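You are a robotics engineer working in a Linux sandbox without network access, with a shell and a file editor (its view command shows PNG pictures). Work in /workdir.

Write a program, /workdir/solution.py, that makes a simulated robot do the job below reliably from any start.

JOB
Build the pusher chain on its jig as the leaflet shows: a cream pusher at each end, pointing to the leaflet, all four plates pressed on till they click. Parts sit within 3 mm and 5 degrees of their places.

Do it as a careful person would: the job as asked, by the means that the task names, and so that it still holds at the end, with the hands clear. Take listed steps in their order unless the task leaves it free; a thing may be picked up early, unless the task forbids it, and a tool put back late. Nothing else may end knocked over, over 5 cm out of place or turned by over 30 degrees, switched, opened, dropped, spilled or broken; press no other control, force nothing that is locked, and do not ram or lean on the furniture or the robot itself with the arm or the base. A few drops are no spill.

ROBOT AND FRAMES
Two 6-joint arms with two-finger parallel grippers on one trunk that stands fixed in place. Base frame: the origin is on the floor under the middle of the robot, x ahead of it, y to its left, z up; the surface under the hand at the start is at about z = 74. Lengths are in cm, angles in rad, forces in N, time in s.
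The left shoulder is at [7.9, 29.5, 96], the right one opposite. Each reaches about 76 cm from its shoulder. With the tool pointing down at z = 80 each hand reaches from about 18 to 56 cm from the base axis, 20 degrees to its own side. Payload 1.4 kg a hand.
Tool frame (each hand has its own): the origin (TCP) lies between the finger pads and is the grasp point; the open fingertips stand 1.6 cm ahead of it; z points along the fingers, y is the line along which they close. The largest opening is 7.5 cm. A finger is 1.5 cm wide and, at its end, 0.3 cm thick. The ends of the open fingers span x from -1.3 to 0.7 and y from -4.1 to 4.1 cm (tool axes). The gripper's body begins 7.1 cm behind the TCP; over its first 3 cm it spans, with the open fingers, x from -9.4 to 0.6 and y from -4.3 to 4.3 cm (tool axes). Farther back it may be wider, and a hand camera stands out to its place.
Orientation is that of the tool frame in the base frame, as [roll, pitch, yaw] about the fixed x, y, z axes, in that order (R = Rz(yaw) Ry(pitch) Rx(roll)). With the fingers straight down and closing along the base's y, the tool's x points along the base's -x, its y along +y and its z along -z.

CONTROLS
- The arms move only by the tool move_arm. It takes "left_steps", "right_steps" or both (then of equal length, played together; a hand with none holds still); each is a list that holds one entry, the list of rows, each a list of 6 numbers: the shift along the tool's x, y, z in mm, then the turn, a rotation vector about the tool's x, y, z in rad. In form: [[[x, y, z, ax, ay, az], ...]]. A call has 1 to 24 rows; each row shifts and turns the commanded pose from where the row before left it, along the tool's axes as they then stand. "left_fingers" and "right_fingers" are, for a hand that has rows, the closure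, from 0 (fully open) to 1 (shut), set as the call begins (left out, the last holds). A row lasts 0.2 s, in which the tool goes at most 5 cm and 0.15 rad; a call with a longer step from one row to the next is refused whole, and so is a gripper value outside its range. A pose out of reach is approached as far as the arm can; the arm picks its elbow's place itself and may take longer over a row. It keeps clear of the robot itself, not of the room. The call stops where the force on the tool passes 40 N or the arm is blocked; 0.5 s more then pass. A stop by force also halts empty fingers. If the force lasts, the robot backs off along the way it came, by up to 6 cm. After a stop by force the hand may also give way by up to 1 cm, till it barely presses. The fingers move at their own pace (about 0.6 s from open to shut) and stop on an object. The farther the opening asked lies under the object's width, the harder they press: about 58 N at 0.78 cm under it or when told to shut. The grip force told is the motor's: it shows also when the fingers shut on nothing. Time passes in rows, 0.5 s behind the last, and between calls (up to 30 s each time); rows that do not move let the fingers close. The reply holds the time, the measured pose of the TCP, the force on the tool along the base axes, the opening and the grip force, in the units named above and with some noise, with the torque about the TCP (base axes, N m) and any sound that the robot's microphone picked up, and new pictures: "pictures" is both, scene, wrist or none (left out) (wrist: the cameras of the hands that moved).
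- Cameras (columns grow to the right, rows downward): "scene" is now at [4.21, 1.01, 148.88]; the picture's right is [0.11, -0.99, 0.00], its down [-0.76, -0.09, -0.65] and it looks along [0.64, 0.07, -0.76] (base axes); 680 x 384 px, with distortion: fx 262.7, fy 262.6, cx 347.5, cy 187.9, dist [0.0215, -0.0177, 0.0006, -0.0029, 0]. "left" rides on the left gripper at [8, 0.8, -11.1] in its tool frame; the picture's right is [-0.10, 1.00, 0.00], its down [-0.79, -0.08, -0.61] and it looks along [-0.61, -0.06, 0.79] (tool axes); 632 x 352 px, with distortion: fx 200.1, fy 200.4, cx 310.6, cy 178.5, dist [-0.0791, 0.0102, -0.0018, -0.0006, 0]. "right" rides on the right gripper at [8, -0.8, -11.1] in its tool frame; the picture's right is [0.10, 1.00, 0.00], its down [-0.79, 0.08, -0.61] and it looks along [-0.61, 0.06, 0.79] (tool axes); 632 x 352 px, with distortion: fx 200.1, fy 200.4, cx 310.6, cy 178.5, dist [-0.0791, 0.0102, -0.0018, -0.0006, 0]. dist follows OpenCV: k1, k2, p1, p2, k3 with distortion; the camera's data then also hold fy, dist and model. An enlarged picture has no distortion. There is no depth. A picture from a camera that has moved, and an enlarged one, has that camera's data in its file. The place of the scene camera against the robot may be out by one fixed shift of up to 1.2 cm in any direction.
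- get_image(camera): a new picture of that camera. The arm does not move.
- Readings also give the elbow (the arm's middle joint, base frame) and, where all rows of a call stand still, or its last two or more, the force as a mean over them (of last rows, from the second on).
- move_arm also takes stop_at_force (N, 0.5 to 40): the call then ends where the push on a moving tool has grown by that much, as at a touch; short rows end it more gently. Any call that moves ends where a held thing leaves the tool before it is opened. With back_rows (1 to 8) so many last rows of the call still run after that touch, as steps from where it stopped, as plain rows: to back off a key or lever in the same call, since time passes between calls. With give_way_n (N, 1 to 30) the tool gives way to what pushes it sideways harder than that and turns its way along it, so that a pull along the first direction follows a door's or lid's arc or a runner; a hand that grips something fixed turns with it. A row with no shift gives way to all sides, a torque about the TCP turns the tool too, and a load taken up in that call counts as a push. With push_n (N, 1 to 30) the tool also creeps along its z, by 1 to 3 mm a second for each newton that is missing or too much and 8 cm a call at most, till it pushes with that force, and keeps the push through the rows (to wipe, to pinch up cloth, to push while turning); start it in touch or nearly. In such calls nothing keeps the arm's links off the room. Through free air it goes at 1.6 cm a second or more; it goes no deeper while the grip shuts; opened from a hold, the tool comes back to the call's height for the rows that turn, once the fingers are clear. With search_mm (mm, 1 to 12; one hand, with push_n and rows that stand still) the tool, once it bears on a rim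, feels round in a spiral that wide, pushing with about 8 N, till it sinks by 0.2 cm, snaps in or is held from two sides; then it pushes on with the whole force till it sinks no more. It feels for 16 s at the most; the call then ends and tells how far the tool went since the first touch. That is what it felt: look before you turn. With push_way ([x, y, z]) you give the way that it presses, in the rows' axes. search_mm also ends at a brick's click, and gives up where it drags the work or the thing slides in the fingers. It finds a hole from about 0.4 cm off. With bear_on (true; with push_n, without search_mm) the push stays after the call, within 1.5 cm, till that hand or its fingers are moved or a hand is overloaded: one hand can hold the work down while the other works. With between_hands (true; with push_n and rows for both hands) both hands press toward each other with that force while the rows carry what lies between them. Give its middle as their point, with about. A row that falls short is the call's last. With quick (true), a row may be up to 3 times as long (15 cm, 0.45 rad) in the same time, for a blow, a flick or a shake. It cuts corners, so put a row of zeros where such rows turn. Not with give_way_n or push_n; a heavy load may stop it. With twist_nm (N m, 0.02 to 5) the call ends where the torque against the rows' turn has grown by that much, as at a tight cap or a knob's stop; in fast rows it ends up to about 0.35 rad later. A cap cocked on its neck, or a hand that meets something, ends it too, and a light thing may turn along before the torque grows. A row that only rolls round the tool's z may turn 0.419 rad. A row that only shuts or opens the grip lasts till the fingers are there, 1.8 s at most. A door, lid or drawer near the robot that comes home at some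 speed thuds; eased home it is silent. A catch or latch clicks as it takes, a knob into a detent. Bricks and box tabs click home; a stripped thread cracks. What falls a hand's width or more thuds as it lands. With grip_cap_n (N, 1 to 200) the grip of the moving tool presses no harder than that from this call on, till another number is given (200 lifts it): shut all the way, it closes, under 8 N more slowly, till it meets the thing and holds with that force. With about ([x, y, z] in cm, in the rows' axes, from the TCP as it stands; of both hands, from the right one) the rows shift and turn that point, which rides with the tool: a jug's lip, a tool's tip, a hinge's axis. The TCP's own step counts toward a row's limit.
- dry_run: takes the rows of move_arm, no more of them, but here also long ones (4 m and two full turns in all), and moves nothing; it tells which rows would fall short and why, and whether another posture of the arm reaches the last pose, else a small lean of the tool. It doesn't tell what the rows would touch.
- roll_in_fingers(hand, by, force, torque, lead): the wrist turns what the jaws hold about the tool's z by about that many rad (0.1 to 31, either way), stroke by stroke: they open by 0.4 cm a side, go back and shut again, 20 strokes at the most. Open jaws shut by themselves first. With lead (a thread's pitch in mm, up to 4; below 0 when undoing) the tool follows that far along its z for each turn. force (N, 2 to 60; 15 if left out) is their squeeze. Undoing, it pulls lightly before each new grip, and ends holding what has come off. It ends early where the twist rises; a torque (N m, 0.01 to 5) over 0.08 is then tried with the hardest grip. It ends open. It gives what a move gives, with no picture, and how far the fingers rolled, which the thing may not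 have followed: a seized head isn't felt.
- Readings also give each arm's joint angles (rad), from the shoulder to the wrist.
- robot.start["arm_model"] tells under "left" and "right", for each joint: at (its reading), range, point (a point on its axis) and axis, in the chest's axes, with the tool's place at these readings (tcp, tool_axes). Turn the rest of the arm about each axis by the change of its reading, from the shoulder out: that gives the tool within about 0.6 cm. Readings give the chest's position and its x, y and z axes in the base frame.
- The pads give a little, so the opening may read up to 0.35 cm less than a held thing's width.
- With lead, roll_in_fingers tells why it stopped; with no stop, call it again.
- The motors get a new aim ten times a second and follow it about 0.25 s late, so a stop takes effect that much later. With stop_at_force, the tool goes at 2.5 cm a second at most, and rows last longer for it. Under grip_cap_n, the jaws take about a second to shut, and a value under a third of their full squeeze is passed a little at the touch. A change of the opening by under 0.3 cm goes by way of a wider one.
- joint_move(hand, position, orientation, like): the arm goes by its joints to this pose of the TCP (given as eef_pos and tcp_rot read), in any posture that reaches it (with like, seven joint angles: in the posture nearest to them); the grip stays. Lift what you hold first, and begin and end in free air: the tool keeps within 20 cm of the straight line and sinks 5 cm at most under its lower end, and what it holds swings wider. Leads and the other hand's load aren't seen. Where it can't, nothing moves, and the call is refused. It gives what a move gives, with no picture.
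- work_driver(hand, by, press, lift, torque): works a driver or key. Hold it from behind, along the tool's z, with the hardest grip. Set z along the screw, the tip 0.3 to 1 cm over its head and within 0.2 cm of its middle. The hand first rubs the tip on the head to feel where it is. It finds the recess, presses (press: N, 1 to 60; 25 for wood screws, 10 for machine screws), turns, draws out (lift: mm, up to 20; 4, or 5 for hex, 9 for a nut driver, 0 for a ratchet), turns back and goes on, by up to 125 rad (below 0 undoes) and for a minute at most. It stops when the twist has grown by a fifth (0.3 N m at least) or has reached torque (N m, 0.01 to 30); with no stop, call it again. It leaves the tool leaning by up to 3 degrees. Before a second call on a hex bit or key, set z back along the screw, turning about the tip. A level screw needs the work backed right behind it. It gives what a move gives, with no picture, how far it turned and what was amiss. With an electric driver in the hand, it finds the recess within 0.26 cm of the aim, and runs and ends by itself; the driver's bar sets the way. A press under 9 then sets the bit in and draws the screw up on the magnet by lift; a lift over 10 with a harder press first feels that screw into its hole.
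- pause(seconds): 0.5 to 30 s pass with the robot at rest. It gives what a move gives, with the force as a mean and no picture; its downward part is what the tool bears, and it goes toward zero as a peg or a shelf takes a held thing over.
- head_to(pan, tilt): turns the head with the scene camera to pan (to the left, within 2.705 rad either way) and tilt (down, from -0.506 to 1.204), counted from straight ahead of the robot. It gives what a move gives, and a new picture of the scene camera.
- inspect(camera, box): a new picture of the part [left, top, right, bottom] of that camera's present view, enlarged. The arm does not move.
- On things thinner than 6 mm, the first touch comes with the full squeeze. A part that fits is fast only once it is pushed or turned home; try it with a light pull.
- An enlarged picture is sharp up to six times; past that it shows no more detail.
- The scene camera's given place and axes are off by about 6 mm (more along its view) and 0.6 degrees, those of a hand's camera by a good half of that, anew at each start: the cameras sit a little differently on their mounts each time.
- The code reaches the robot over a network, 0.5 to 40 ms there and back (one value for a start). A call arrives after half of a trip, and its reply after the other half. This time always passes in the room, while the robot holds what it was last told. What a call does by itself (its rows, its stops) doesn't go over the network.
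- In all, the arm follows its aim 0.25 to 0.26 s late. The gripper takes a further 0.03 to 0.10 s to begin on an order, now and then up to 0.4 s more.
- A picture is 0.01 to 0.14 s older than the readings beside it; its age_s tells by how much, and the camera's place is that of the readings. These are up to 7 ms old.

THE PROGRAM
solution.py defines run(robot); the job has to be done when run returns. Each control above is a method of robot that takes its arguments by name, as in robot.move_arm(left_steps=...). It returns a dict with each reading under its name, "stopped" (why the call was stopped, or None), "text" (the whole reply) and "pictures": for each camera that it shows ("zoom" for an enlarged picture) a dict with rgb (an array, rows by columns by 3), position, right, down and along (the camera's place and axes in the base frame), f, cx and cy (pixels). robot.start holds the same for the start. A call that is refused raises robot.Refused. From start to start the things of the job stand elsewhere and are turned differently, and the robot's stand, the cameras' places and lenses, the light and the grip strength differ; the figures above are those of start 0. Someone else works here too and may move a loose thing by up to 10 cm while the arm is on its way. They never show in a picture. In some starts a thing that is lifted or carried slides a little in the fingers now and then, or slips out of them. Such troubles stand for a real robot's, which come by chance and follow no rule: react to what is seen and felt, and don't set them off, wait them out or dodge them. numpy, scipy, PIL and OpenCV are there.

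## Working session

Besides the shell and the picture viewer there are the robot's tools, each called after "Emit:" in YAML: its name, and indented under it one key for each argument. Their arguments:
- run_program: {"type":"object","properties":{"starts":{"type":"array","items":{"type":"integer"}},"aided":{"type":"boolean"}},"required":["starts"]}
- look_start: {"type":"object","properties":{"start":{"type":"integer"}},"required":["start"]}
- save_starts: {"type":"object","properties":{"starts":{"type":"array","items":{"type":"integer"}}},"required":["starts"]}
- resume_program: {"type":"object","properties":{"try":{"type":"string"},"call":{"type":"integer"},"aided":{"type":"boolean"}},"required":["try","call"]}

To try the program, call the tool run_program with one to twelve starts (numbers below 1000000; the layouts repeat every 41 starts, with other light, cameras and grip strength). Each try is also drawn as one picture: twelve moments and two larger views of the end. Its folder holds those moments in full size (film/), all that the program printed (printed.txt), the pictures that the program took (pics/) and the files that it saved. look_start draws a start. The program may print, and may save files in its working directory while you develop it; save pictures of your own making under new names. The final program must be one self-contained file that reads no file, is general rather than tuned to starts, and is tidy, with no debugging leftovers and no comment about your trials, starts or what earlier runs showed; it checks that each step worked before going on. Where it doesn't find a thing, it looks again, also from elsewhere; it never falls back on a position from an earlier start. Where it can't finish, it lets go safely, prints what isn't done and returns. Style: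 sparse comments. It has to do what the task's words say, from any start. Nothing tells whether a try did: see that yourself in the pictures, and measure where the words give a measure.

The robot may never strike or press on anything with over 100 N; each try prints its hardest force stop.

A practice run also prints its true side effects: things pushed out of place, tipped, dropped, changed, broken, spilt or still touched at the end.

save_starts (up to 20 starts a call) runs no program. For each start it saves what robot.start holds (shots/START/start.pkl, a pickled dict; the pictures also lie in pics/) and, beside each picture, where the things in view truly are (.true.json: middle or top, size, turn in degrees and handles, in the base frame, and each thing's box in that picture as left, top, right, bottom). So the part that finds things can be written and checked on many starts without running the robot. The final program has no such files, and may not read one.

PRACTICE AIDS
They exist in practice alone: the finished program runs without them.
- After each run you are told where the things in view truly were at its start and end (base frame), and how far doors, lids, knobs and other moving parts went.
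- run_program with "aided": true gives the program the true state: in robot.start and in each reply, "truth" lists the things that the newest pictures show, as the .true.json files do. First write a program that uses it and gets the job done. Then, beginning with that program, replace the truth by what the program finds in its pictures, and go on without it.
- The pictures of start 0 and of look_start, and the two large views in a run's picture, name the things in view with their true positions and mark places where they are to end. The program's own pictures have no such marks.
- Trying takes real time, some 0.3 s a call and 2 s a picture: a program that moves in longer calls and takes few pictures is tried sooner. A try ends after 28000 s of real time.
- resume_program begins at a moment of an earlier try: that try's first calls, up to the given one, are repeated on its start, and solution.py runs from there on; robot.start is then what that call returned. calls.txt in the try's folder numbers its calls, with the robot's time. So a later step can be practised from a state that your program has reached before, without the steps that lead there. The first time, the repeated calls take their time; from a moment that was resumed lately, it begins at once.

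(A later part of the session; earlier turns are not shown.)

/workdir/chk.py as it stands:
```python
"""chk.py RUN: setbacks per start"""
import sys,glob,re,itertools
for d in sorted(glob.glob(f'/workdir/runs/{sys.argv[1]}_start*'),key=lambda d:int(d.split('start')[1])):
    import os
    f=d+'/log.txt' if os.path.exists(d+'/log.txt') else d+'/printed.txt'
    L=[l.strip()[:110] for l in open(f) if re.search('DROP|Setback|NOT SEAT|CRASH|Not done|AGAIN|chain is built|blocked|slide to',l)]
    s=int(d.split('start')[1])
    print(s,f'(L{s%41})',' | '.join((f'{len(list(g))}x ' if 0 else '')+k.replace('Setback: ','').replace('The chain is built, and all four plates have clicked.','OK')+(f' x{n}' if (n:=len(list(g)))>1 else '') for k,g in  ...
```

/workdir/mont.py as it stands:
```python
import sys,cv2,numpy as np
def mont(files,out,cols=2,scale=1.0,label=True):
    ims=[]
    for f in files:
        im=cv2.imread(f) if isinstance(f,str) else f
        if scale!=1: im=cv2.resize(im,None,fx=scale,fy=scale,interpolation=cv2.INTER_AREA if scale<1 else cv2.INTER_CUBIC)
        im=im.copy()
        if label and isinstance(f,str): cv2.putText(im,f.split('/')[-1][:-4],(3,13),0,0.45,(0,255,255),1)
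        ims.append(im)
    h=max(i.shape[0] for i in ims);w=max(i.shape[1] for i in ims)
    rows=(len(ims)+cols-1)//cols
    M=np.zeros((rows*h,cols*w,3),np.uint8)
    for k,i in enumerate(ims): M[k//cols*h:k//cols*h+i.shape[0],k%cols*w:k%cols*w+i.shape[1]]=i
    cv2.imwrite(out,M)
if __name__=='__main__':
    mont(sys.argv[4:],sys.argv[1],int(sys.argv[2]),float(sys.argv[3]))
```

```bash
cd /workdir && grep -v "trim\|learn\|  down\|servo" runs/030_start299/log.txt | cut -c1-200 | grep -B8 -A8 Setback | head -90; echo ======; grep -v "trim\|learn\|  down\|servo" runs/030_start294/log.txt | cut -c1-200 | grep -B8 -A10 "NOT SEATED"; sed -n '/^class Seat/,$p' src/c_models.py src/g_terrain.py src/f_model.py | head -50
```

```text
[114] examine 0.84 [ 1.15 -0.04  3.4 ] rot [-1.97 -0.03 -1.22]
   HEARD snap
   force 4 off [-0.22 -0.87 -0.03] F [-1.54  0.37  6.28] clicks 3
   force 8 off [-0.32 -1.38 -1.07] F [-0.37  0.46 10.72] clicks 3
[115] locate pusher plate [0.75] ends 0.72 face 1.00 share 1.00 tilt 0.4 z 74.09 d [-2.74  0.61  1.    0.32  0.07  0.  ]
== pusher plate [50.61 24.41] left w1.2/1.2 pitch 37 to 10.8 cost 2.4
[116] locate pusher plate [0.41] ends 0.38 face 0.93 share 0.87 tilt 0.7 z 74.04 d [ 0.04  0.6  -0.47  0.11  0.39  0.81]
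[117] locate pusher plate [0.41] ends 0.38 face 0.93 share 0.87 tilt 0.7 z 74.05 d [ 0.02  0.52 -0.42  0.09  0.39  0.81]
Setback: one pusher plate is not where it was seen
   pusher plate [0.94 0.85] next 0.49

  part pusher plate [50.85 24.44 74.12] tilt 2 score 0.85
[118] locate pusher plate [0.67] ends 0.70 face 0.79 share 0.92 tilt 0.6 z 74.05 d [-2.47  1.08 -0.64 -2.28  1.07 -0.52]
== pusher plate [50.6  24.54] left w1.2/1.2 pitch 37 to 10.8 cost 4.0
[119] locate pusher plate [0.43] ends 0.45 face 0.71 share 0.77 tilt 0.7 z 74.03 d [ 0.04 -0.18 -0.23  0.05 -0.93  0.12]
[120] locate pusher plate [0.48] ends 0.49 face 0.71 share 0.74 tilt 0.6 z 74.00 d [-0.59 -0.07 -0.57  0.09 -0.78  0.14]
Setback: one pusher plate is not where it was seen
   pusher plate [0.94 0.84] next 0.45

  part pusher plate [50.9  24.43 74.09] tilt 0 score 0.84
[121] locate pusher plate [0.73] ends 0.68 face 1.00 share 1.00 tilt 0.6 z 74.09 d [-2.97  0.22 -0.   -0.65  0.74  0.02]
== pusher plate [50.6  24.45] left w1.2/1.2 pitch 37 to 10.8 cost 5.0
[122] locate pusher plate [0.44] ends 0.43 face 1.00 share 0.88 tilt 0.6 z 74.09 d [ 0.09  0.33 -0.06  0.25  0.16  0.52]
[123] locate pusher plate [0.4] ends 0.36 face 1.00 share 0.88 tilt 0.6 z 74.16 d [0.86 0.2  0.64 0.29 0.19 0.62]
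Setback: one pusher plate is not where it was seen
   pusher plate [0.94 0.8 ] next 0.44

  part pusher plate [50.8  24.43 74.16] tilt 0 score 0.80
[124] locate pusher plate [0.75] ends 0.69 face 1.00 share 1.00 tilt 1.2 z 74.07 d [-0.04 -0.77 -0.87  1.24  0.18 -0.39]
== pusher plate [50.79 24.35] left w1.2/1.2 pitch 24 to [ 35.85 -15.9   74.  ] cost 6.6
[125] locate pusher plate [0.73] ends 0.63 face 1.00 share 1.00 tilt 0.2 z 74.06 d [-0.51  1.07 -0.07 -1.11  0.03  0.56]
shut gap 1.11 for 1.2 touches False miss [-1.53  0.48  0.12 -0.11  0.41 -0.14] F [ 1.45 -0.1  -0.25]
[126] in hand 0.65 share 0.83 gap 1.11 d [-0.17 -0.08 -0.34  0.53 -0.03  0.42]
======
[27] locate pin link [0.78] ends 0.70 face 1.00 share 1.00 tilt 0.1 z 74.03 d [-1.33  0.64  0.3   0.61 -0.32 -0.12]
== pin link [31.9  44.29] left w4.38/4.38 pitch 15 to 3.6 cost 0.7
[28] locate pin link [0.76] ends 0.68 face 1.00 share 1.00 tilt 0.0 z 74.00 d [-0.77 -0.06 -0.3  -0.03  0.12  0.04]
shut gap 4.22 for 4.38 touches False miss [ 0.33 -0.19 -0.45 -0.06  0.09  0.07] F [-0.62  0.23  1.67]
[29] in hand 0.72 share 0.81 gap 4.22 d [ 0.42 -0.01 -0.18  0.19 -0.15  0.22]
[30] in hand 0.73 share 0.80 gap 4.22 d [-0.   -0.08 -0.07 -0.07 -0.02 -0.1 ]
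[31] jig 0.65 n 373 d [ 3.21  2.27 -1.67 -0.27 -0.47 -0.12]
STOP stopped in row 1 (left hand): the held thing left the tool; the commanded pose is now the measured one [0.78 1.13 0.87 0.97 1.73 0.75] []
NOT SEATED
Setback: the left arm fell short: stopped in row 1 (left hand): the held thing left the tool; the commanded pose is now the measured one
   pusher plate [0.94 0.94] next 0.47
   inner link [0.85 0.84 0.83 0.82] next 0
   pin link [0.8  0.7  0.82 0.7 ] next 0.41
   plain plate [0.96 0.93] next 0.59

  part pusher plate [35.95  3.46 74.24] tilt 9 score 0.94
  part pusher plate [ 37.11 -30.01  74.04] tilt 1 score 0.94
  part inner link [ 35.4  -20.19  74.03] tilt 2 score 0.85
  part inner link [ 40.44 -27.26  74.06] tilt 2 score 0.84
```

```bash
cd /workdir && python mont.py /tmp/m.png 2 1.0 runs/030_start299/v11[569].jpg runs/030_start299/v122.jpg
```

```text
(no output)
```

View /tmp/m.png

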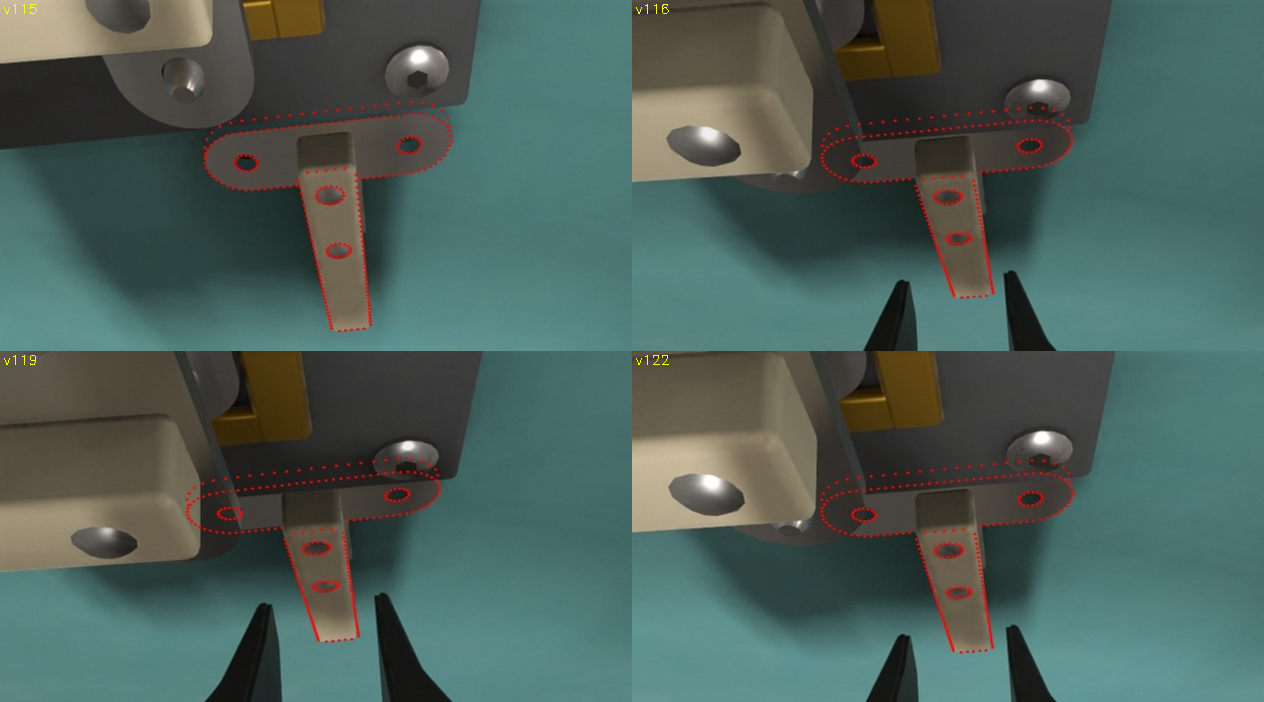

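Emit:
run_program:
  starts: [298,339,287,288,289,291,292,293,295,297,305,308]

```text
start 298: the program ran to its end; ended at 1392 s after 1060 calls; force stops 0; side effects: none; picture: runs/031_start298/film.png
truly, at the start (base frame, cm): pin link middle [36.2, 19.2, 75.4], turned -145.0 degrees; inner link middle [38.5, -22.8, 74.9], turned 98.0 degrees; pin link middle [37.9, 35.9, 75.4], turned -146.0 degrees; inner link middle [38.7, -14.4, 74.9], turned 158.0 degrees; pin link middle [64.0, 44.7, 75.4], turned 82.0 degrees; inner link middle [50.3, -20.4, 74.9], turned 40.0 degrees; pin link middle [46.4, 52.7, 75.4], turned 95.0 degrees; inner link middle [51.0, -13.6, 74.9], turned 61.0 degrees; pusher plate middle [55.0, 21.0, 75.9], turned -36.0 degrees; plain plate middle [41.0, 26.4, 75.0], turned -115.0 degrees; plain plate middle [48.0, -6.4, 74.6], turned -180.0 degrees; pusher plate middle [54.6, 10.3, 75.9], turned -155.0 degrees
truly, at the end (base frame, cm): pin link middle [57.6, 22.5, 76.6], turned -90.0 degrees; inner link middle [57.5, 18.9, 76.4], turned 89.0 degrees; pin link middle [57.5, 15.3, 76.6], turned -90.0 degrees; inner link middle [57.5, 11.8, 76.4], turned -89.0 degrees; pin link middle [57.5, 1.1, 76.6], turned 91.0 degrees; inner link middle [57.5, 4.6, 76.4], turned 90.0 degrees; pin link middle [57.5, 8.2, 76.6], turned 90.0 degrees; inner link middle [57.5, -2.5, 76.4], turned 90.0 degrees; pusher plate middle [60.4, 1.1, 78.0], turned -89.0 degrees; plain plate middle [57.5, 15.3, 77.5], turned 90.0 degrees; plain plate middle [57.5, 8.2, 77.5], turned -90.0 degrees; pusher plate middle [60.4, 22.6, 78.0], turned -90.0 degrees

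start 339: the program ran to its end; ended at 1387 s after 1089 calls; force stops 0; side effects: none; picture: runs/031_start339/film.png
truly, at the start (base frame, cm): pin link middle [36.2, 19.2, 75.4], turned -145.0 degrees; inner link middle [38.5, -22.8, 74.9], turned 98.0 degrees; pin link middle [37.9, 35.9, 75.4], turned -146.0 degrees; inner link middle [38.7, -14.4, 74.9], turned 158.0 degrees; pin link middle [64.0, 44.7, 75.4], turned 82.0 degrees; inner link middle [50.3, -20.4, 74.9], turned 40.0 degrees; pin link middle [46.4, 52.7, 75.4], turned 95.0 degrees; inner link middle [51.0, -13.6, 74.9], turned 61.0 degrees; pusher plate middle [55.0, 21.0, 75.9], turned -36.0 degrees; plain plate middle [41.0, 26.4, 75.0], turned -115.0 degrees; plain plate middle [48.0, -6.4, 74.6], turned -180.0 degrees; pusher plate middle [54.6, 10.3, 75.9], turned -155.0 degrees
truly, at the end (base frame, cm): pin link middle [57.6, 22.5, 76.6], turned -90.0 degrees; inner link middle [57.5, 4.6, 76.4], turned -90.0 degrees; pin link middle [57.5, 15.4, 76.6], turned -90.0 degrees; inner link middle [57.6, 19.0, 76.4], turned -90.0 degrees; pin link middle [57.5, 1.0, 76.6], turned 90.0 degrees; inner link middle [57.5, 11.8, 76.4], turned 90.0 degrees; pin link middle [57.5, 8.2, 76.6], turned 90.0 degrees; inner link middle [57.5, -2.5, 76.4], turned 90.0 degrees; pusher plate middle [60.4, 1.0, 78.0], turned -90.0 degrees; plain plate middle [57.5, 15.4, 77.5], turned -90.0 degrees; plain plate middle [57.5, 8.2, 77.5], turned 90.0 degrees; pusher plate middle [60.4, 22.5, 78.0], turned -90.0 degrees

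start 287: the program ran to its end; ended at 1091 s after 825 calls; force stops 0; side effects: none; picture: runs/031_start287/film.png
truly, at the start (base frame, cm): pin link middle [31.7, 25.1, 75.4], turned 135.0 degrees; inner link middle [47.7, -40.1, 74.9], turned 69.0 degrees; pin link middle [46.0, 16.8, 75.4], turned 84.0 degrees; inner link middle [44.2, -21.2, 74.9], turned -47.0 degrees; pin link middle [38.1, 37.5, 75.4], turned -14.0 degrees; inner link middle [54.1, -23.8, 74.9], turned 153.0 degrees; pin link middle [62.4, 34.4, 75.4], turned -69.0 degrees; inner link middle [32.9, -39.9, 74.9], turned -83.0 degrees; pusher plate middle [39.3, 4.0, 76.3], turned -90.0 degrees; plain plate middle [32.1, 6.8, 74.2], turned 69.0 degrees; plain plate middle [45.8, -10.8, 75.1], turned 177.0 degrees; pusher plate middle [37.5, -8.5, 76.2], turned 21.0 degrees
truly, at the end (base frame, cm): pin link middle [52.5, 12.5, 76.6], turned 91.0 degrees; inner link middle [52.5, -12.5, 76.4], turned -90.0 degrees; pin link middle [52.5, 5.3, 76.6], turned 90.0 degrees; inner link middle [52.5, -5.4, 76.4], turned -89.0 degrees; pin link middle [52.5, -1.8, 76.6], turned -90.0 degrees; inner link middle [52.5, 8.9, 76.4], turned 90.0 degrees; pin link middle [52.5, -9.0, 76.6], turned -90.0 degrees; inner link middle [52.5, 1.7, 76.4], turned 89.0 degrees; pusher plate middle [55.4, 12.5, 78.0], turned -89.0 degrees; plain plate middle [52.5, 5.3, 77.5], turned -90.0 degrees; plain plate middle [52.5, -1.8, 77.5], turned 90.0 degrees; pusher plate middle [55.4, -9.0, 78.0], turned -90.0 degrees

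start 288: the program ran to its end; ended at 1135 s after 841 calls; force stops 0; side effects: none; picture: runs/031_start288/film.png
truly, at the start (base frame, cm): pin link middle [30.5, 27.5, 75.4], turned -104.0 degrees; inner link middle [51.0, -34.7, 74.9], turned -44.0 degrees; pin link middle [55.3, 29.2, 75.4], turned 170.0 degrees; inner link middle [45.4, -25.3, 74.9], turned 156.0 degrees; pin link middle [34.3, 43.1, 75.4], turned 80.0 degrees; inner link middle [47.7, -19.2, 74.9], turned 28.0 degrees; pin link middle [46.4, 42.9, 75.4], turned 45.0 degrees; inner link middle [39.1, -13.6, 74.9], turned -66.0 degrees; pusher plate middle [31.5, 8.9, 75.3], turned 91.0 degrees; plain plate middle [29.4, 14.2, 75.3], turned 178.0 degrees; plain plate middle [31.1, -18.1, 74.2], turned 75.0 degrees; pusher plate middle [33.6, 0.1, 76.1], turned 18.0 degrees
truly, at the end (base frame, cm): pin link middle [47.5, -3.9, 76.6], turned -90.0 degrees; inner link middle [47.5, 6.8, 76.4], turned 90.0 degrees; pin link middle [47.5, 10.3, 76.6], turned -90.0 degrees; inner link middle [47.5, -7.5, 76.4], turned -90.0 degrees; pin link middle [47.5, 17.5, 76.6], turned 90.0 degrees; inner link middle [47.5, -0.3, 76.4], turned 90.0 degrees; pin link middle [47.5, 3.2, 76.6], turned 90.0 degrees; inner link middle [47.5, 13.9, 76.4], turned -90.0 degrees; pusher plate middle [50.4, 17.5, 78.0], turned -90.0 degrees; plain plate middle [47.5, 3.2, 77.5], turned -90.0 degrees; plain plate middle [47.5, 10.3, 77.5], turned 90.0 degrees; pusher plate middle [50.3, -3.9, 78.0], turned -90.0 degrees

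start 289: the program ran to its end; ended at 1258 s after 868 calls; force stops 0; side effects: none; picture: runs/031_start289/film.png
truly, at the start (base frame, cm): pin link middle [35.6, 33.9, 75.4], turned -106.0 degrees; inner link middle [52.1, -34.2, 74.9], turned 73.0 degrees; pin link middle [54.9, 35.8, 75.4], turned 143.0 degrees; inner link middle [41.1, -23.9, 74.9], turned -124.0 degrees; pin link middle [65.7, 11.1, 75.4], turned 177.0 degrees; inner link middle [41.3, -35.4, 74.9], turned -178.0 degrees; pin link middle [42.4, 47.5, 75.4], turned 48.0 degrees; inner link middle [52.5, -18.2, 74.9], turned 1.0 degrees; pusher plate middle [30.7, 5.8, 74.8], turned 33.0 degrees; plain plate middle [39.4, 22.3, 74.2], turned 0.0 degrees; plain plate middle [52.7, -4.8, 75.6], turned 37.0 degrees; pusher plate middle [35.8, -4.8, 76.3], turned -32.0 degrees
truly, at the end (base frame, cm): pin link middle [52.5, 17.5, 76.6], turned -90.0 degrees; inner link middle [52.5, 6.7, 76.4], turned -90.0 degrees; pin link middle [52.5, 3.1, 76.6], turned 90.0 degrees; inner link middle [52.5, -7.6, 76.4], turned 91.0 degrees; pin link middle [52.5, -4.0, 76.6], turned -91.0 degrees; inner link middle [52.5, -0.4, 76.4], turned -90.0 degrees; pin link middle [52.5, 10.3, 76.6], turned 90.0 degrees; inner link middle [52.5, 14.0, 76.4], turned 91.0 degrees; pusher plate middle [55.3, -4.0, 78.0], turned -91.0 degrees; plain plate middle [52.5, 10.3, 77.5], turned -90.0 degrees; plain plate middle [52.5, 3.1, 77.5], turned -90.0 degrees; pusher plate middle [55.3, 17.5, 78.0], turned -90.0 degrees

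start 291: the program ran to its end; ended at 1206 s after 881 calls; force stops 0; side effects: none; picture: runs/031_start291/film.png
truly, at the start (base frame, cm): pin link middle [48.3, 23.0, 75.4], turned -57.0 degrees; inner link middle [42.8, -29.4, 74.9], turned 149.0 degrees; pin link middle [27.7, 30.2, 75.4], turned -40.0 degrees; inner link middle [26.2, -14.1, 74.9], turned 5.0 degrees; pin link middle [41.0, 29.5, 75.4], turned -179.0 degrees; inner link middle [46.8, -44.2, 74.9], turned -147.0 degrees; pin link middle [36.0, 14.3, 75.4], turned -146.0 degrees; inner link middle [49.6, -35.6, 74.9], turned 81.0 degrees; pusher plate middle [34.9, -0.5, 75.6], turned -166.0 degrees; plain plate middle [25.3, 12.2, 74.2], turned -99.0 degrees; plain plate middle [34.4, -17.0, 75.3], turned 141.0 degrees; pusher plate middle [27.5, -12.6, 76.1], turned -172.0 degrees
truly, at the end (base frame, cm): pin link middle [47.5, 0.4, 76.6], turned -90.0 degrees; inner link middle [47.5, -3.2, 76.4], turned -90.0 degrees; pin link middle [47.5, -14.0, 76.6], turned -90.0 degrees; inner link middle [47.5, 4.0, 76.4], turned 91.0 degrees; pin link middle [47.5, -6.8, 76.6], turned 90.0 degrees; inner link middle [47.5, -10.4, 76.4], turned -90.0 degrees; pin link middle [47.5, 7.6, 76.6], turned -90.0 degrees; inner link middle [47.5, -17.6, 76.4], turned 91.0 degrees; pusher plate middle [50.3, 7.6, 78.0], turned -90.0 degrees; plain plate middle [47.5, 0.4, 77.5], turned -91.0 degrees; plain plate middle [47.5, -6.8, 77.5], turned -90.0 degrees; pusher plate middle [50.3, -14.0, 78.0], turned -90.0 degrees

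start 292: the program ran to its end; ended at 1307 s after 925 calls; force stops 0; side effects: none; picture: runs/031_start292/film.png
truly, at the start (base frame, cm): pin link middle [26.2, 23.9, 75.4], turned 94.0 degrees; inner link middle [34.7, -34.4, 74.9], turned -43.0 degrees; pin link middle [22.1, 21.2, 75.4], turned -87.0 degrees; inner link middle [31.7, -18.7, 74.9], turned 12.0 degrees; pin link middle [32.8, 41.1, 75.4], turned -84.0 degrees; inner link middle [23.9, -39.1, 74.9], turned 108.0 degrees; pin link middle [38.1, 48.8, 75.4], turned 166.0 degrees; inner link middle [29.0, -26.3, 74.9], turned 49.0 degrees; pusher plate middle [42.5, 5.6, 76.1], turned -71.0 degrees; plain plate middle [43.9, 18.6, 75.6], turned -138.0 degrees; plain plate middle [44.3, -10.3, 75.6], turned 98.0 degrees; pusher plate middle [32.2, -2.2, 75.3], turned -75.0 degrees
truly, at the end (base frame, cm): pin link middle [42.5, 3.2, 76.6], turned 90.0 degrees; inner link middle [42.5, -7.6, 76.4], turned 90.0 degrees; pin link middle [42.5, -4.0, 76.6], turned -90.0 degrees; inner link middle [42.5, -0.4, 76.4], turned 90.0 degrees; pin link middle [42.5, 17.6, 76.6], turned -90.0 degrees; inner link middle [42.6, 13.9, 76.4], turned -91.0 degrees; pin link middle [42.5, 10.3, 76.6], turned 90.0 degrees; inner link middle [42.5, 6.8, 76.4], turned 89.0 degrees; pusher plate middle [45.4, 17.6, 78.0], turned -90.0 degrees; plain plate middle [42.5, 3.2, 77.5], turned -90.0 degrees; plain plate middle [42.5, 10.3, 77.5], turned -90.0 degrees; pusher plate middle [45.3, -4.0, 78.0], turned -90.0 degrees

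start 293: the program ran to its end; ended at 4408 s after 2582 calls; force stops 1, the hardest at 40 N; side effects: none; picture: runs/031_start293/film.png
truly, at the start (base frame, cm): pin link middle [37.7, 40.8, 75.4], turned 11.0 degrees; inner link middle [37.0, -0.4, 74.9], turned 67.0 degrees; pin link middle [55.6, 36.1, 75.4], turned -145.0 degrees; inner link middle [68.4, -5.6, 74.9], turned -169.0 degrees; pin link middle [41.8, 23.3, 75.4], turned -111.0 degrees; inner link middle [46.2, -38.4, 74.9], turned 162.0 degrees; pin link middle [54.1, 24.6, 75.4], turned 13.0 degrees; inner link middle [67.5, -43.3, 74.9], turned 176.0 degrees; pusher plate middle [56.3, 4.3, 76.1], turned 154.0 degrees; plain plate middle [47.4, 8.3, 74.8], turned -8.0 degrees; plain plate middle [50.8, -18.0, 74.8], turned -174.0 degrees; pusher plate middle [50.4, -12.3, 74.8], turned -176.0 degrees
truly, at the end (base frame, cm): pin link middle [57.5, -9.0, 76.6], turned 89.0 degrees; inner link middle [57.7, 8.9, 76.4], turned -98.0 degrees; pin link middle [57.5, -1.8, 76.6], turned -89.0 degrees; inner link middle [57.5, -12.6, 76.4], turned -90.0 degrees; pin link middle [56.1, 14.8, 76.9], turned -128.0 degrees; inner link middle [57.5, -5.4, 76.4], turned 90.0 degrees; pin link middle [57.5, 5.3, 76.6], turned 90.0 degrees; inner link middle [57.5, 1.8, 76.4], turned -89.0 degrees; pusher plate middle [60.4, -9.0, 78.0], turned -91.0 degrees; plain plate middle [57.5, 5.3, 77.5], turned 90.0 degrees; plain plate middle [57.5, -1.8, 77.5], turned 91.0 degrees; pusher plate middle [60.1, 12.6, 77.8], turned -97.0 degrees

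start 295: the program ran to its end; ended at 1155 s after 821 calls; force stops 0; side effects: none; picture: runs/031_start295/film.png
truly, at the start (base frame, cm): pin link middle [60.1, 41.3, 75.4], turned 95.0 degrees; inner link middle [44.8, -13.3, 74.9], turned 24.0 degrees; pin link middle [45.2, 24.7, 75.4], turned -160.0 degrees; inner link middle [38.8, -34.0, 74.9], turned -100.0 degrees; pin link middle [48.6, 35.8, 75.4], turned 56.0 degrees; inner link middle [33.8, -20.4, 74.9], turned 44.0 degrees; pin link middle [43.8, 43.0, 75.4], turned 1.0 degrees; inner link middle [55.6, -15.4, 74.9], turned 34.0 degrees; pusher plate middle [31.6, 4.9, 74.7], turned -27.0 degrees; plain plate middle [31.7, 18.9, 74.2], turned 69.0 degrees; plain plate middle [31.8, -13.7, 74.2], turned 101.0 degrees; pusher plate middle [31.9, -5.6, 75.4], turned 102.0 degrees
truly, at the end (base frame, cm): pin link middle [52.5, -4.0, 76.6], turned 90.0 degrees; inner link middle [52.6, 6.7, 76.4], turned 90.0 degrees; pin link middle [52.5, 17.5, 76.6], turned -89.0 degrees; inner link middle [52.5, 13.9, 76.4], turned 91.0 degrees; pin link middle [52.5, 10.3, 76.6], turned 90.0 degrees; inner link middle [52.5, -7.6, 76.4], turned -90.0 degrees; pin link middle [52.5, 3.2, 76.6], turned -91.0 degrees; inner link middle [52.5, -0.4, 76.4], turned 90.0 degrees; pusher plate middle [55.3, -4.0, 78.0], turned -90.0 degrees; plain plate middle [52.5, 10.3, 77.5], turned -90.0 degrees; plain plate middle [52.5, 3.2, 77.5], turned 89.0 degrees; pusher plate middle [55.3, 17.5, 78.0], turned -89.0 degrees

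start 297: the program ran to its end; ended at 1239 s after 929 calls; force stops 0; side effects: none; picture: runs/031_start297/film.png
truly, at the start (base frame, cm): pin link middle [45.5, 31.1, 75.4], turned 25.0 degrees; inner link middle [46.2, -28.6, 74.9], turned 74.0 degrees; pin link middle [34.8, 23.3, 75.4], turned 52.0 degrees; inner link middle [38.2, -19.1, 74.9], turned -111.0 degrees; pin link middle [50.7, 38.6, 75.4], turned -80.0 degrees; inner link middle [45.4, -35.8, 74.9], turned 42.0 degrees; pin link middle [43.1, 38.1, 75.4], turned -45.0 degrees; inner link middle [55.6, -27.9, 74.9], turned -67.0 degrees; pusher plate middle [40.1, 11.2, 75.7], turned 118.0 degrees; plain plate middle [47.8, 12.7, 74.8], turned -90.0 degrees; plain plate middle [44.5, -8.9, 74.6], turned 170.0 degrees; pusher plate middle [35.2, -3.4, 75.5], turned 73.0 degrees
truly, at the end (base frame, cm): pin link middle [52.5, 10.3, 76.6], turned 90.0 degrees; inner link middle [52.5, -0.4, 76.4], turned -89.0 degrees; pin link middle [52.5, 17.5, 76.6], turned 90.0 degrees; inner link middle [52.5, -7.5, 76.4], turned 90.0 degrees; pin link middle [52.5, -4.0, 76.6], turned -91.0 degrees; inner link middle [52.5, 13.9, 76.4], turned -90.0 degrees; pin link middle [52.5, 3.2, 76.6], turned -90.0 degrees; inner link middle [52.5, 6.8, 76.4], turned -90.0 degrees; pusher plate middle [55.4, 17.5, 78.0], turned -90.0 degrees; plain plate middle [52.5, 3.2, 77.5], turned 90.0 degrees; plain plate middle [52.5, 10.3, 77.5], turned -90.0 degrees; pusher plate middle [55.3, -4.0, 78.0], turned -91.0 degrees

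start 305: the program ran to its end; ended at 1279 s after 956 calls; force stops 0; side effects: none; picture: runs/031_start305/film.png
truly, at the start (base frame, cm): pin link middle [35.0, 25.6, 75.4], turned -172.0 degrees; inner link middle [68.2, -47.8, 74.9], turned -153.0 degrees; pin link middle [45.9, 16.9, 75.4], turned -160.0 degrees; inner link middle [43.0, -35.3, 74.9], turned -19.0 degrees; pin link middle [54.2, 32.7, 75.4], turned 148.0 degrees; inner link middle [34.8, -47.8, 74.9], turned -142.0 degrees; pin link middle [36.3, 14.2, 75.4], turned 69.0 degrees; inner link middle [56.9, -31.4, 74.9], turned 179.0 degrees; pusher plate middle [49.7, -1.4, 75.9], turned -99.0 degrees; plain plate middle [54.0, 5.8, 75.6], turned -170.0 degrees; plain plate middle [51.7, -16.7, 75.7], turned 136.0 degrees; pusher plate middle [49.5, -13.5, 75.9], turned -103.0 degrees
truly, at the end (base frame, cm): pin link middle [52.5, -13.9, 76.6], turned 89.0 degrees; inner link middle [52.5, 4.0, 76.4], turned 90.0 degrees; pin link middle [52.5, 0.4, 76.6], turned -90.0 degrees; inner link middle [52.5, -10.4, 76.4], turned -90.0 degrees; pin link middle [52.5, -6.8, 76.6], turned 90.0 degrees; inner link middle [52.5, -17.5, 76.4], turned 90.0 degrees; pin link middle [52.5, 7.6, 76.6], turned 89.0 degrees; inner link middle [52.5, -3.2, 76.4], turned -90.0 degrees; pusher plate middle [55.3, 7.5, 78.0], turned -91.0 degrees; plain plate middle [52.5, 0.4, 77.5], turned 90.0 degrees; plain plate middle [52.5, -6.8, 77.5], turned -90.0 degrees; pusher plate middle [55.3, -14.0, 78.0], turned -91.0 degrees

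start 308: the program ran to its end; ended at 1586 s after 1277 calls; force stops 1, the hardest at 40 N; side effects: none; picture: runs/031_start308/film.png
truly, at the start (base frame, cm): pin link middle [51.1, 35.8, 75.4], turned -41.0 degrees; inner link middle [50.9, -37.4, 74.9], turned 175.0 degrees; pin link middle [40.9, 25.0, 75.4], turned -119.0 degrees; inner link middle [40.0, -35.2, 74.9], turned 80.0 degrees; pin link middle [38.1, 35.3, 75.4], turned -145.0 degrees; inner link middle [55.9, -24.7, 74.9], turned 74.0 degrees; pin link middle [27.8, 47.2, 75.4], turned 180.0 degrees; inner link middle [42.0, -24.6, 74.9], turned -1.0 degrees; pusher plate middle [27.9, 10.5, 74.9], turned -134.0 degrees; plain plate middle [33.2, 23.0, 74.5], turned -116.0 degrees; plain plate middle [40.0, -12.2, 74.5], turned -39.0 degrees; pusher plate middle [38.2, 8.8, 75.3], turned 174.0 degrees
truly, at the end (base frame, cm): pin link middle [47.5, 3.2, 76.6], turned -90.0 degrees; inner link middle [47.5, -0.4, 76.4], turned -89.0 degrees; pin link middle [47.5, 17.5, 76.6], turned -90.0 degrees; inner link middle [47.5, -7.5, 76.4], turned -91.0 degrees; pin link middle [47.5, 10.3, 76.6], turned -90.0 degrees; inner link middle [47.5, 6.8, 76.4], turned 90.0 degrees; pin link middle [47.5, -3.9, 76.6], turned 90.0 degrees; inner link middle [47.5, 13.9, 76.4], turned 90.0 degrees; pusher plate middle [50.4, 17.6, 78.0], turned -90.0 degrees; plain plate middle [47.5, 10.3, 77.5], turned 90.0 degrees; plain plate middle [47.5, 3.2, 77.5], turned 90.0 degrees; pusher plate middle [50.4, -3.9, 78.0], turned -90.0 degrees
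```

```bash
cd /workdir; python chk.py 031 | cut -c1-900; grep -h "backed off" runs/031_*/log.txt | tr -d '[]' | awk '{print $5}' | sort -n | awk '{a[NR]=$1} END{print NR, a[1],a[2],a[3],a[4],a[5],a[int(NR/10)],a[int(NR/2)],a[NR]}'; grep -c GONE runs/031_*/log.txt; grep -v "trim\|learn\|  down\|servo" runs/031_start293/log.txt | cut -c1-190 | grep -n "Setback\|==\|STOP\|GONE\|NOT SEAT\|HEARD\|slide" | head -90
```

```text
287 (L0) OK
288 (L1) OK
289 (L2) OK
291 (L4) one inner link is not where it was seen | OK
292 (L5) one plain plate is not where it was seen x2 | OK
293 (L6) NOT SEATED | the left arm fell short: stopped in row 1 (left hand): the force on the tool passed its limit at 40 N | one inner link is not where it was seen | NOT SEATED | the inner link does not go into its place | NOT SEATED x2 | the pusher plate has not clicked | NOT SEATED | the pusher plate has not clicked | NOT SEATED | the pusher plate has not clicked | NOT SEATED | the pusher plate has not clicked | NOT SEATED x3 | the pusher plate has not clicked | AGAIN examine | NOT SEATED | the pusher plate is not where it was let go | no pusher plate is to be found within reach x8 | Not done: pusher plate 1
295 (L8) OK
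297 (L10) OK
298 (L11) OK
305 (L18) OK
308 (L21) NOT SEATED | the inner link does not go into its place | one inner link is not where it was seen | the right arm fell short: out of reach | NOT SEATED | the left arm fell short: stopped in row 1 (left hand): the force on the tool passed its limit at 40 N | OK
339 (L11) OK
209 -23.59 -17.25 -16.9 -16.48 -15.02 -12.24 -6.79 3.74
runs/031_start287/log.txt:0
runs/031_start288/log.txt:0
runs/031_start289/log.txt:0
runs/031_start291/log.txt:0
runs/031_start292/log.txt:0
runs/031_start293/log.txt:0
runs/031_start295/log.txt:0
runs/031_start297/log.txt:0
runs/031_start298/log.txt:0
runs/031_start305/log.txt:0
runs/031_start308/log.txt:0
runs/031_start339/log.txt:0
39:== pusher plate [57.02  7.37] right w1.2/1.2 pitch 44 to [ 52.68 -21.23  74.  ] cost 3.3
46:== inner link [68.03 -5.05] right w1.8/1.8 pitch 45 to [ 58.81 -21.72  74.  ] cost 5.8
53:== pin link [41.28 24.13] left w4.38/4.38 pitch 22 to -10.8 cost 0.8
66:== pin link [53.84 25.36] left w4.38/4.38 pitch 23 to -3.6 cost 1.2
79:== pin link [55.28 36.94] left w4.38/4.38 pitch 38 to 3.6 cost 2.2
92:== pin link [37.35 41.68] left w4.38/4.38 pitch 0 to [36.14 12.71 74.  ] cost 3.4
99:== pin link [36.23 12.38] right w4.38/4.38 pitch 23 to 10.8 cost 1.1
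124:== inner link [36.5   0.34] left w1.8/1.8 pitch 14 to -7.200000000000001 cost 0.7
133:STOP stopped in row 1 (left hand): the force on the tool passed its limit at 40 N (the readings are from after the stop); the commanded pose is now the measured one [0.25 1.3  0.49 1.25 1.29
134:NOT SEATED
135:Setback: the left arm fell short: stopped in row 1 (left hand): the force on the tool passed its limit at 40 N (the readings are from after the stop); the commanded pose is now the measured 
150:== inner link [ 58.92 -21.87] right w1.8/1.8 pitch 30 to 14.4 cost 1.4
163:== inner link [36.45  0.53] left w1.8/1.8 pitch 14 to -7.200000000000001 cost 1.7
176:== inner link [ 45.91 -37.95] right w5.4/5.4 pitch 29 to 7.2 cost 3.2
189:== inner link [ 67.2  -42.75] right w1.8/1.8 pitch 37 to [35.57  6.75 74.  ] cost 6.2
197:Setback: one inner link is not where it was seen
208:== inner link [36.59  7.49] left w1.8/1.8 pitch 31 to 0.0 cost 1.3
232:NOT SEATED
233:Setback: the inner link does not go into its place
244:== inner link [36.61  7.55] left w1.8/1.8 pitch 31 to 0.0 cost 2.6
269:== plain plate [47.23  8.99] left w1.8/1.8 pitch 0 to [44.4  20.88 74.  ] cost 3.2
276:== plain plate [44.44 20.94] left w1.8/1.8 pitch 23 to -3.6 cost 1.3
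288:   HEARD snap
293:== plain plate [ 50.58 -17.56] right w5.4/5.4 pitch 39 to 3.6 cost 5.6
305:   HEARD snap
313:== pusher plate [ 52.94 -21.35] right w1.2/1.2 pitch 1 to [ 48.08 -20.66  74.  ] cost 3.2
320:== pusher plate [ 48.17 -20.75] right w1.2/1.2 pitch 30 to 10.8 cost 1.5
332:   HEARD snap
336:== pusher plate [49.71 -8.93] right w1.2/1.2 pitch 16 to [ 37.25 -18.21  74.  ] cost 3.9
343:== pusher plate [ 37.32 -17.8 ] left w1.2/1.2 pitch 29 to -10.8 cost 1.6
355:NOT SEATED
357:== pusher plate [57.29 13.19] left w1.2/1.2 pitch 28 to -10.8 cost 3.5
375:NOT SEATED
376:Setback: the pusher plate has not clicked
381:== pusher plate [57.39 13.41] left w1.2/1.2 pitch 28 to -10.8 cost 3.1
399:NOT SEATED
400:Setback: the pusher plate has not clicked
405:== pusher plate [57.41 13.33] left w1.2/1.2 pitch 22 to -10.8 cost 3.9
423:NOT SEATED
424:Setback: the pusher plate has not clicked
429:== pusher plate [57.25 13.31] left w1.2/1.2 pitch 22 to -10.8 cost 4.5
447:NOT SEATED
448:Setback: the pusher plate has not clicked
453:== pusher plate [57.4  13.32] left w1.2/1.2 pitch 22 to -10.8 cost 6.5
465:NOT SEATED
467:== pusher plate [56.75 13.54] left w1.2/1.2 pitch 29 to -10.8 cost 7.0
479:NOT SEATED
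481:== pusher plate [57.08 13.35] left w1.2/1.2 pitch 28 to -10.8 cost 8.0
498:NOT SEATED
499:Setback: the pusher plate has not clicked
504:== pusher plate [56.19 13.99] left w1.2/1.2 pitch 42 to -10.8 cost 8.7
519:NOT SEATED
520:Setback: the pusher plate is not where it was let go
525:Setback: no pusher plate is to be found within reach
592:Setback: no pusher plate is to be found within reach
635:STOP None [ 0.18 -0.28  2.51  0.66  1.93  0.18] ["ached as far as the arm can: row 1 (row 1: the arm would meet the robot's body; short by 0.2 cm and 0.052 rad)"]
656:Setback: no pusher plate is to be found within reach
659:Setback: no pusher plate is to be found within reach
662:Setback: no pusher plate is to be found within reach
665:Setback: no pusher plate is to be found within reach
668:Setback: no pusher plate is to be found within reach
671:Setback: no pusher plate is to be found within reach
```

```bash
cd /workdir && cut -c1-200 runs/031_start293/log.txt | awk '/^== inner link \[36.5   0.34\]/{f=1} f{print} /^== inner link \[ 58.92/{exit}' | head -70; echo ...; cut -c1-200 runs/031_start293/log.txt | awk '/^== inner link \[36.45  0.53\]/{f=1} f{print} /^== inner link \[ 45.91/{exit}'
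```

```text
== inner link [36.5   0.34] left w1.8/1.8 pitch 14 to -7.200000000000001 cost 0.7
   servo 0 [ 1.18 -0.05  1.23 -0.06 -0.    0.03]
   servo 0 [ 0.48  0.2  -1.44  0.17  0.17 -0.02]
[50] locate inner link [0.78] ends 0.84 face 0.80 share 1.00 tilt 1.3 z 73.99 d [ 0.11  0.02 -0.38  0.13  0.26 -0.01]
   servo 2 [ 0.27 -0.16  0.57  0.01  0.01 -0.05]
   servo 6 [-0.16 -0.28 -0.31 -0.07 -0.04  0.01]
shut gap 1.66 for 1.8 touches False miss [ 0.97  0.57  0.6   0.33 -0.16 -0.03] F [-0.66  0.64  4.15]
[51] in hand 0.64 share 0.72 gap 1.66 d [-0.96  0.09  0.91  1.22  0.13  0.68]
   servo 3 [ 0.79  0.08 -0.63  0.12 -0.29 -0.41]
[52] in hand 0.68 share 0.72 gap 1.66 d [-0.02 -0.08 -0.04 -0.24  0.15 -0.03]
[53] jig 0.66 n 176 d [ 2.6  -0.51  2.33 -0.28  0.85  0.05]
   servo 1 [ 0.08  1.08  0.44  0.16 -0.05 -0.39]
[54] in hand 0.67 share 0.72 gap 1.66 d [-0.18  0.01  0.26  0.1  -0.13 -0.14]
[55] jig 0.63 n 185 d [ 1.81 -0.36 -0.46 -0.06  0.15  0.03]
   servo 1 [ 1.39  0.46 -0.27  0.15 -0.5  -0.28]
   trim 18 [ 0.45 -0.25 -0.11]
   servo 7 [-2.68 -0.13 -6.1   0.23  0.56 -0.06]
   trim 20 [ 0.27 -0.33 -0.08]
  over: at [-0.35 -0.21 23.18] rot [-0.61 -0.12  0.08] F [-1.6  0.5  0. ] gap 1.66
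  down 2.15: at [ 0.07  1.47 14.88] rot [-0.17 -0.28  0.11] F [ 4.2 -1.4 -0.7] gap 1.66
   trim 4 [ 0.87  0.18 -0.12]
  down 1.95: at [ 0.9  -1.6  23.43] rot [-0.8  -0.62  0.15] F [ 6.8 -0.5  4.5] gap 1.66
   trim 3 [-0.    0.16  0.04]
  down 1.75: at [ 0.35  1.51 17.95] rot [-0.07 -0.29 -0.11] F [-8.5  2.7  0.3] gap 1.66
   trim 4 [ 1.86 -0.79  0.09]
  down 1.55: at [-0.3   0.33 11.59] rot [-0.44 -0.1  -0.16] F [ 5.7 -1.1  1.4] gap 1.66
  down -0.10: at [-0.41 -0.48  8.84] rot [-0.3  -0.17 -0.15] F [ 2.1 -0.5  1.6] gap 1.66
  down -0.60: at [1.59 0.31 7.38] rot [-0.24 -0.81 -0.12] F [3.8 1.  7.8] gap 1.66
  down -0.10: at [ 1.54 -0.28  7.99] rot [-0.37 -0.8  -0.13] F [-3.5  1.4  2.2] gap 1.66
STOP stopped in row 1 (left hand): the force on the tool passed its limit at 40 N (the readings are from after the stop); the commanded pose is now the measured one [0.25 1.3  0.49 1.25 1.29 1.83] []
NOT SEATED
Setback: the left arm fell short: stopped in row 1 (left hand): the force on the tool passed its limit at 40 N (the readings are from after the stop); the commanded pose is now the measured one
   servo 2 [ 0.53 -1.03  1.42 -0.36 -0.34  0.22]
   pusher plate [0.94 0.89] next 0.54
   inner link [0.8  0.8  0.78 0.75] next 0.18
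   plain plate [0.98 0.97] next 0.58

  part pusher plate [ 53.08 -21.18  73.99] tilt 0 score 0.94
  part pusher plate [49.91 -8.84 74.42] tilt 11 score 0.89
  part inner link [ 59.08 -21.75  74.02] tilt 1 score 0.80
  part inner link [ 45.95 -37.96  74.04] tilt 2 score 0.80
  part inner link [36.55  0.54 74.25] tilt 1 score 0.78
  part inner link [ 67.39 -42.96  74.03] tilt 3 score 0.75
  part plain plate [47.25  8.95 74.54] tilt 2 score 0.98
  part plain plate [ 50.67 -17.47  74.61] tilt 14 score 0.97
[56] locate inner link [0.91] ends 0.96 face 0.92 share 1.00 tilt 0.3 z 74.13 d [-1.56 -1.18  1.07  0.68  0.67  0.23]
[57] locate pusher plate [0.89] ends 0.82 face 1.00 share 0.81 tilt 0.1 z 74.14 d [-1.48 -1.28  1.53  0.03  0.38  0.2 ]
== inner link [ 58.92 -21.87] right w1.8/1.8 pitch 30 to 14.4 cost 1.4
...
== inner link [36.45  0.53] left w1.8/1.8 pitch 14 to -7.200000000000001 cost 1.7
   servo 1 [ 1.01  0.9  -1.83 -0.25  0.2  -0.08]
   servo 0 [ 0.86  0.23 -1.02 -0.28  0.18 -0.07]
[67] locate inner link [0.78] ends 0.83 face 0.77 share 1.00 tilt 1.1 z 74.01 d [ 0.29  0.35 -0.42 -0.04  0.23  0.06]
   servo 1 [ 0.65 -0.04 -0.09 -0.32  0.39  0.06]
   servo 2 [ 0.57 -0.46 -0.42 -0.4   0.28  0.03]
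shut gap 1.66 for 1.8 touches False miss [-0.06  0.13  0.62  0.38  0.    0.1 ] F [-1.82  1.6   1.68]
[68] in hand 0.64 share 0.72 gap 1.66 d [-0.88  0.03  0.5   0.15  0.03  0.57]
   servo 1 [ 0.44  0.32 -0.97 -0.05  0.14  0.23]
[69] in hand 0.72 share 0.72 gap 1.66 d [-0.03 -0.04 -0.06  0.12  0.25 -0.06]
[70] jig 0.72 n 190 d [ 1.61 -0.3   2.33 -0.27  0.65  0.1 ]
   servo 2 [-0.29 -0.46  0.33 -0.03 -0.5  -0.22]
[71] in hand 0.67 share 0.72 gap 1.66 d [-0.23 -0.03  0.38 -0.13 -0.63 -0.07]
[72] jig 0.66 n 189 d [ 1.52  0.28 -0.08 -0.06  0.12  0.08]
   servo 5 [-0.13 -0.17  0.26  0.2   0.18  0.07]
   trim 0 [-0.2  -0.09  0.07]
  over: at [-0.09  0.2  26.53] rot [ 0.18 -0.2  -0.08] F [-8.5  2.3 -0.5] gap 1.66
  down 2.15: at [ 0.37  2.02 26.34] rot [ 0.48 -0.28 -0.08] F [-8.  2.  1.] gap 1.66
   trim 4 [-0.22  0.16  0.12]
  down 1.95: at [-0.25 -1.74 18.15] rot [-0.6  -0.15 -0.1 ] F [-0.8  1.1  0.4] gap 1.66
   trim 4 [-0.58  0.42  0.13]
  down 1.75: at [ 0.08  0.79 16.12] rot [-0.16 -0.33 -0.1 ] F [ 7.1 -2.3  0. ] gap 1.66
   trim 3 [-0.23  0.05  0.1 ]
  down 1.55: at [-0.72 -1.61  2.29] rot [-0.6  -0.21 -0.09] F [ 6.  -1.9 -1. ] gap 1.66
  down -0.10: at [ 0.83 -0.63 -3.74] rot [-0.42 -0.72 -0.12] F [ 1.8 -0.4  3.6] gap 1.66
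  down -0.10: at [ 0.83 -0.63 -3.74] rot [-0.42 -0.72 -0.12] F [ 1.71 -0.66  3.42] gap 1.66
backed off [ -3.08   0.31 -14.15  -0.56   1.31  -0.07]
   servo 1 [ 0.46 -1.74 -0.13 -0.08 -0.58  0.03]
[73] jig 0.49 n 253 d [-0.19 -1.66  0.32 -0.01  0.22 -0.21]
[74] examine 0.93 [-0.2   0.12 -1.96] rot [ 0.23 -0.58 -0.04]
[75] locate inner link [0.83] ends 0.68 face 1.00 share 1.00 tilt 0.7 z 74.14 d [-0.43  0.02  1.02  1.32 -0.55  0.3 ]
== inner link [ 45.91 -37.95] right w5.4/5.4 pitch 29 to 7.2 cost 3.2
```

```bash
cd /workdir && cut -c1-200 runs/031_start308/log.txt | grep -B45 -A14 "STOP stopped in row 1" | tail -62
```

```text
   servo 2 [ 1.27 -0.4  -0.28 -0.32 -0.47  0.12]
[123] jig 0.53 n 423 d [ 1.7   0.64  2.26  0.01  0.1  -0.3 ]
[124] examine 0.78 [-0.51 -0.64  2.23] rot [1.05 0.18 0.33]
   servo 7 [-0.57 -0.12 -0.86 -0.09  0.18 -0.03]
   HEARD snap
   force 4 off [-0.3   0.44 -1.94] F [-0.4  -0.33  4.71] clicks 2
   force 8 off [-0.25 -0.25 -3.24] F [ 1.92 -1.09 10.38] clicks 2
   pusher plate [0.97 0.95] next 0.46

  part pusher plate [38.19 11.55 74.64] tilt 1 score 0.97
  part pusher plate [25.56 12.41 74.05] tilt 2 score 0.95
[125] locate pusher plate [0.81] ends 0.69 face 1.00 share 0.92 tilt 3.4 z 74.09 d [-0.58 -0.3   0.4  -0.52 -1.    0.15]
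== pusher plate [25.5  12.38] left w1.2/1.2 pitch 3 to -10.8 cost 1.7
   servo 1 [ 0.63 -0.72 -1.37 -0.05 -0.08  0.02]
   servo 0 [ 0.09  0.56 -1.86 -0.01 -0.04  0.02]
[126] locate pusher plate [0.82] ends 0.74 face 1.00 share 0.94 tilt 3.5 z 74.10 d [-0.73  0.59  0.12 -0.2   0.08 -0.07]
   servo 7 [ 0.12 -0.5   1.3  -0.08  0.01  0.05]
   servo 0 [ 0.2  -0.63  0.11 -0.1  -0.01  0.05]
shut gap 1.08 for 1.2 touches False miss [-0.49  0.48 -0.07  0.03  0.1  -0.07] F [-0.38  0.39  0.42]
[127] in hand 0.84 share 0.79 gap 1.08 d [ 0.04 -0.03  0.03  0.17 -0.13  0.2 ]
   servo 1 [ 0.33 -0.32  0.16 -0.25 -0.19  0.17]
[128] in hand 0.92 share 0.76 gap 1.08 d [ 0.21  0.04 -0.18  0.02 -0.77 -0.05]
[129] jig 0.65 n 367 d [ 0.01 -0.18  0.23 -0.01  0.26  0.11]
   servo 1 [-0.42 -0.41 -0.59 -0.14  0.21 -0.05]
[130] in hand 0.93 share 0.79 gap 1.08 d [-0.   -0.02 -0.01  0.09 -0.05  0.08]
[131] jig 0.70 n 324 d [ 0.21  0.26  0.08  0.01 -0.01 -0.03]
   servo 1 [ 0.21 -0.08  0.53 -0.    0.11 -0.04]
   trim 0 [ 0.17 -0.07 -0.04]
  over: at [-0.07 -0.17  7.74] rot [0.11 0.   0.04] F [-0.3 -0.1 -0.3] gap 1.08
backed off [-2.44  1.21 -5.88  0.19  0.82  0.09]
   servo 0 [ 2.44 -1.21  5.88 -0.19 -0.82 -0.09]
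   servo 0 [-1.88 -0.25 -1.16 -0.05 -0.16 -0.18]
[132] jig 0.70 n 184 d [ 0.87  0.5  -1.09 -0.07 -0.07 -0.12]
[133] examine 0.88 [0.1  0.24 2.81] rot [-1.49 -0.79  0.31]
   servo 2 [ 0.61  0.02  0.9  -0.01  0.06  0.03]
   HEARD snap
   force 4 off [ 0.1  -0.99 -0.84] F [-1.8   0.42  6.84] clicks 3
   force 8 off [ 0.57 -1.35 -1.45] F [-1.14  0.39 10.35] clicks 3
[134] locate pusher plate [0.78] ends 0.70 face 0.71 share 0.97 tilt 0.1 z 74.72 d [-1.15 -0.12  0.84 -0.72 -0.18  0.17]
== pusher plate [38.08 11.54] left w1.2/1.2 pitch 22 to 10.8 cost 3.0
   servo 1 [-0.07  0.11 -2.02 -0.1   0.06 -0.15]
   servo 2 [-0.39  0.91 -0.63  0.04  0.18  0.01]
[135] locate pusher plate [0.8] ends 0.74 face 0.71 share 1.00 tilt 0.2 z 74.69 d [-0.54  0.35 -0.33  0.21  0.22 -0.07]
   servo 5 [ 0.36 -0.59  1.18  0.14  0.04  0.1 ]
   servo 7 [ 0.15 -0.23 -2.73  0.11 -0.37 -0.4 ]
STOP stopped in row 1 (left hand): the force on the tool passed its limit at 40 N (the readings are from after the stop); the commanded pose is now the measured one [ 0.47  0.58  1.94  0.47  1.22 -1.1
Setback: the left arm fell short: stopped in row 1 (left hand): the force on the tool passed its limit at 40 N (the readings are from after the stop); the commanded pose is now the measured one
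STOP stopped in row 4 (left hand): the held thing left the tool; the commanded pose is now the measured one [ 0.47  0.57  1.94  0.48  1.22 -1.14] []
   pusher plate [0.95 0.9 ] next 0.48

  part pusher plate [38.56 11.46 74.61] tilt 11 score 0.90
[136] locate pusher plate [0.8] ends 0.73 face 0.86 share 1.00 tilt 11.4 z 74.56 d [-0.6   0.92 -0.42  0.04  0.27 -0.  ]
== pusher plate [38.5  11.56] left w1.2/1.2 pitch 26 to 10.8 cost 3.3
   servo 1 [ 1.13  0.73  1.08  0.11 -0.4   0.21]
   servo 5 [-0.86  0.17 -0.57  0.05  0.15 -0.04]
[137] locate pusher plate [0.74] ends 0.62 face 0.79 share 1.00 tilt 11.1 z 74.59 d [-0.24 -0.34  0.21  0.01 -0.29  0.27]
   servo 0 [-0.56  0.1  -0.55  0.15  0.21  0.34]
   servo 2 [ 0.17  0.02 -0.57  0.02  0.18  0.31]
shut gap 1.08 for 1.2 touches False miss [-0.23 -0.31 -0.05  0.09 -0.03 -0.12] F [-0.11  0.46  1.31]
[138] in hand 0.82 share 0.79 gap 1.08 d [-0.21  0.03  0.37  0.19 -0.18 -0.16]
```

```bash
cd /workdir && python mont.py /tmp/m.png 3 0.8 runs/031_start293/v05[1345].jpg runs/031_start293/v07[024].jpg runs/031_start308/v13[45].jpg
```

```text
(no output)
```

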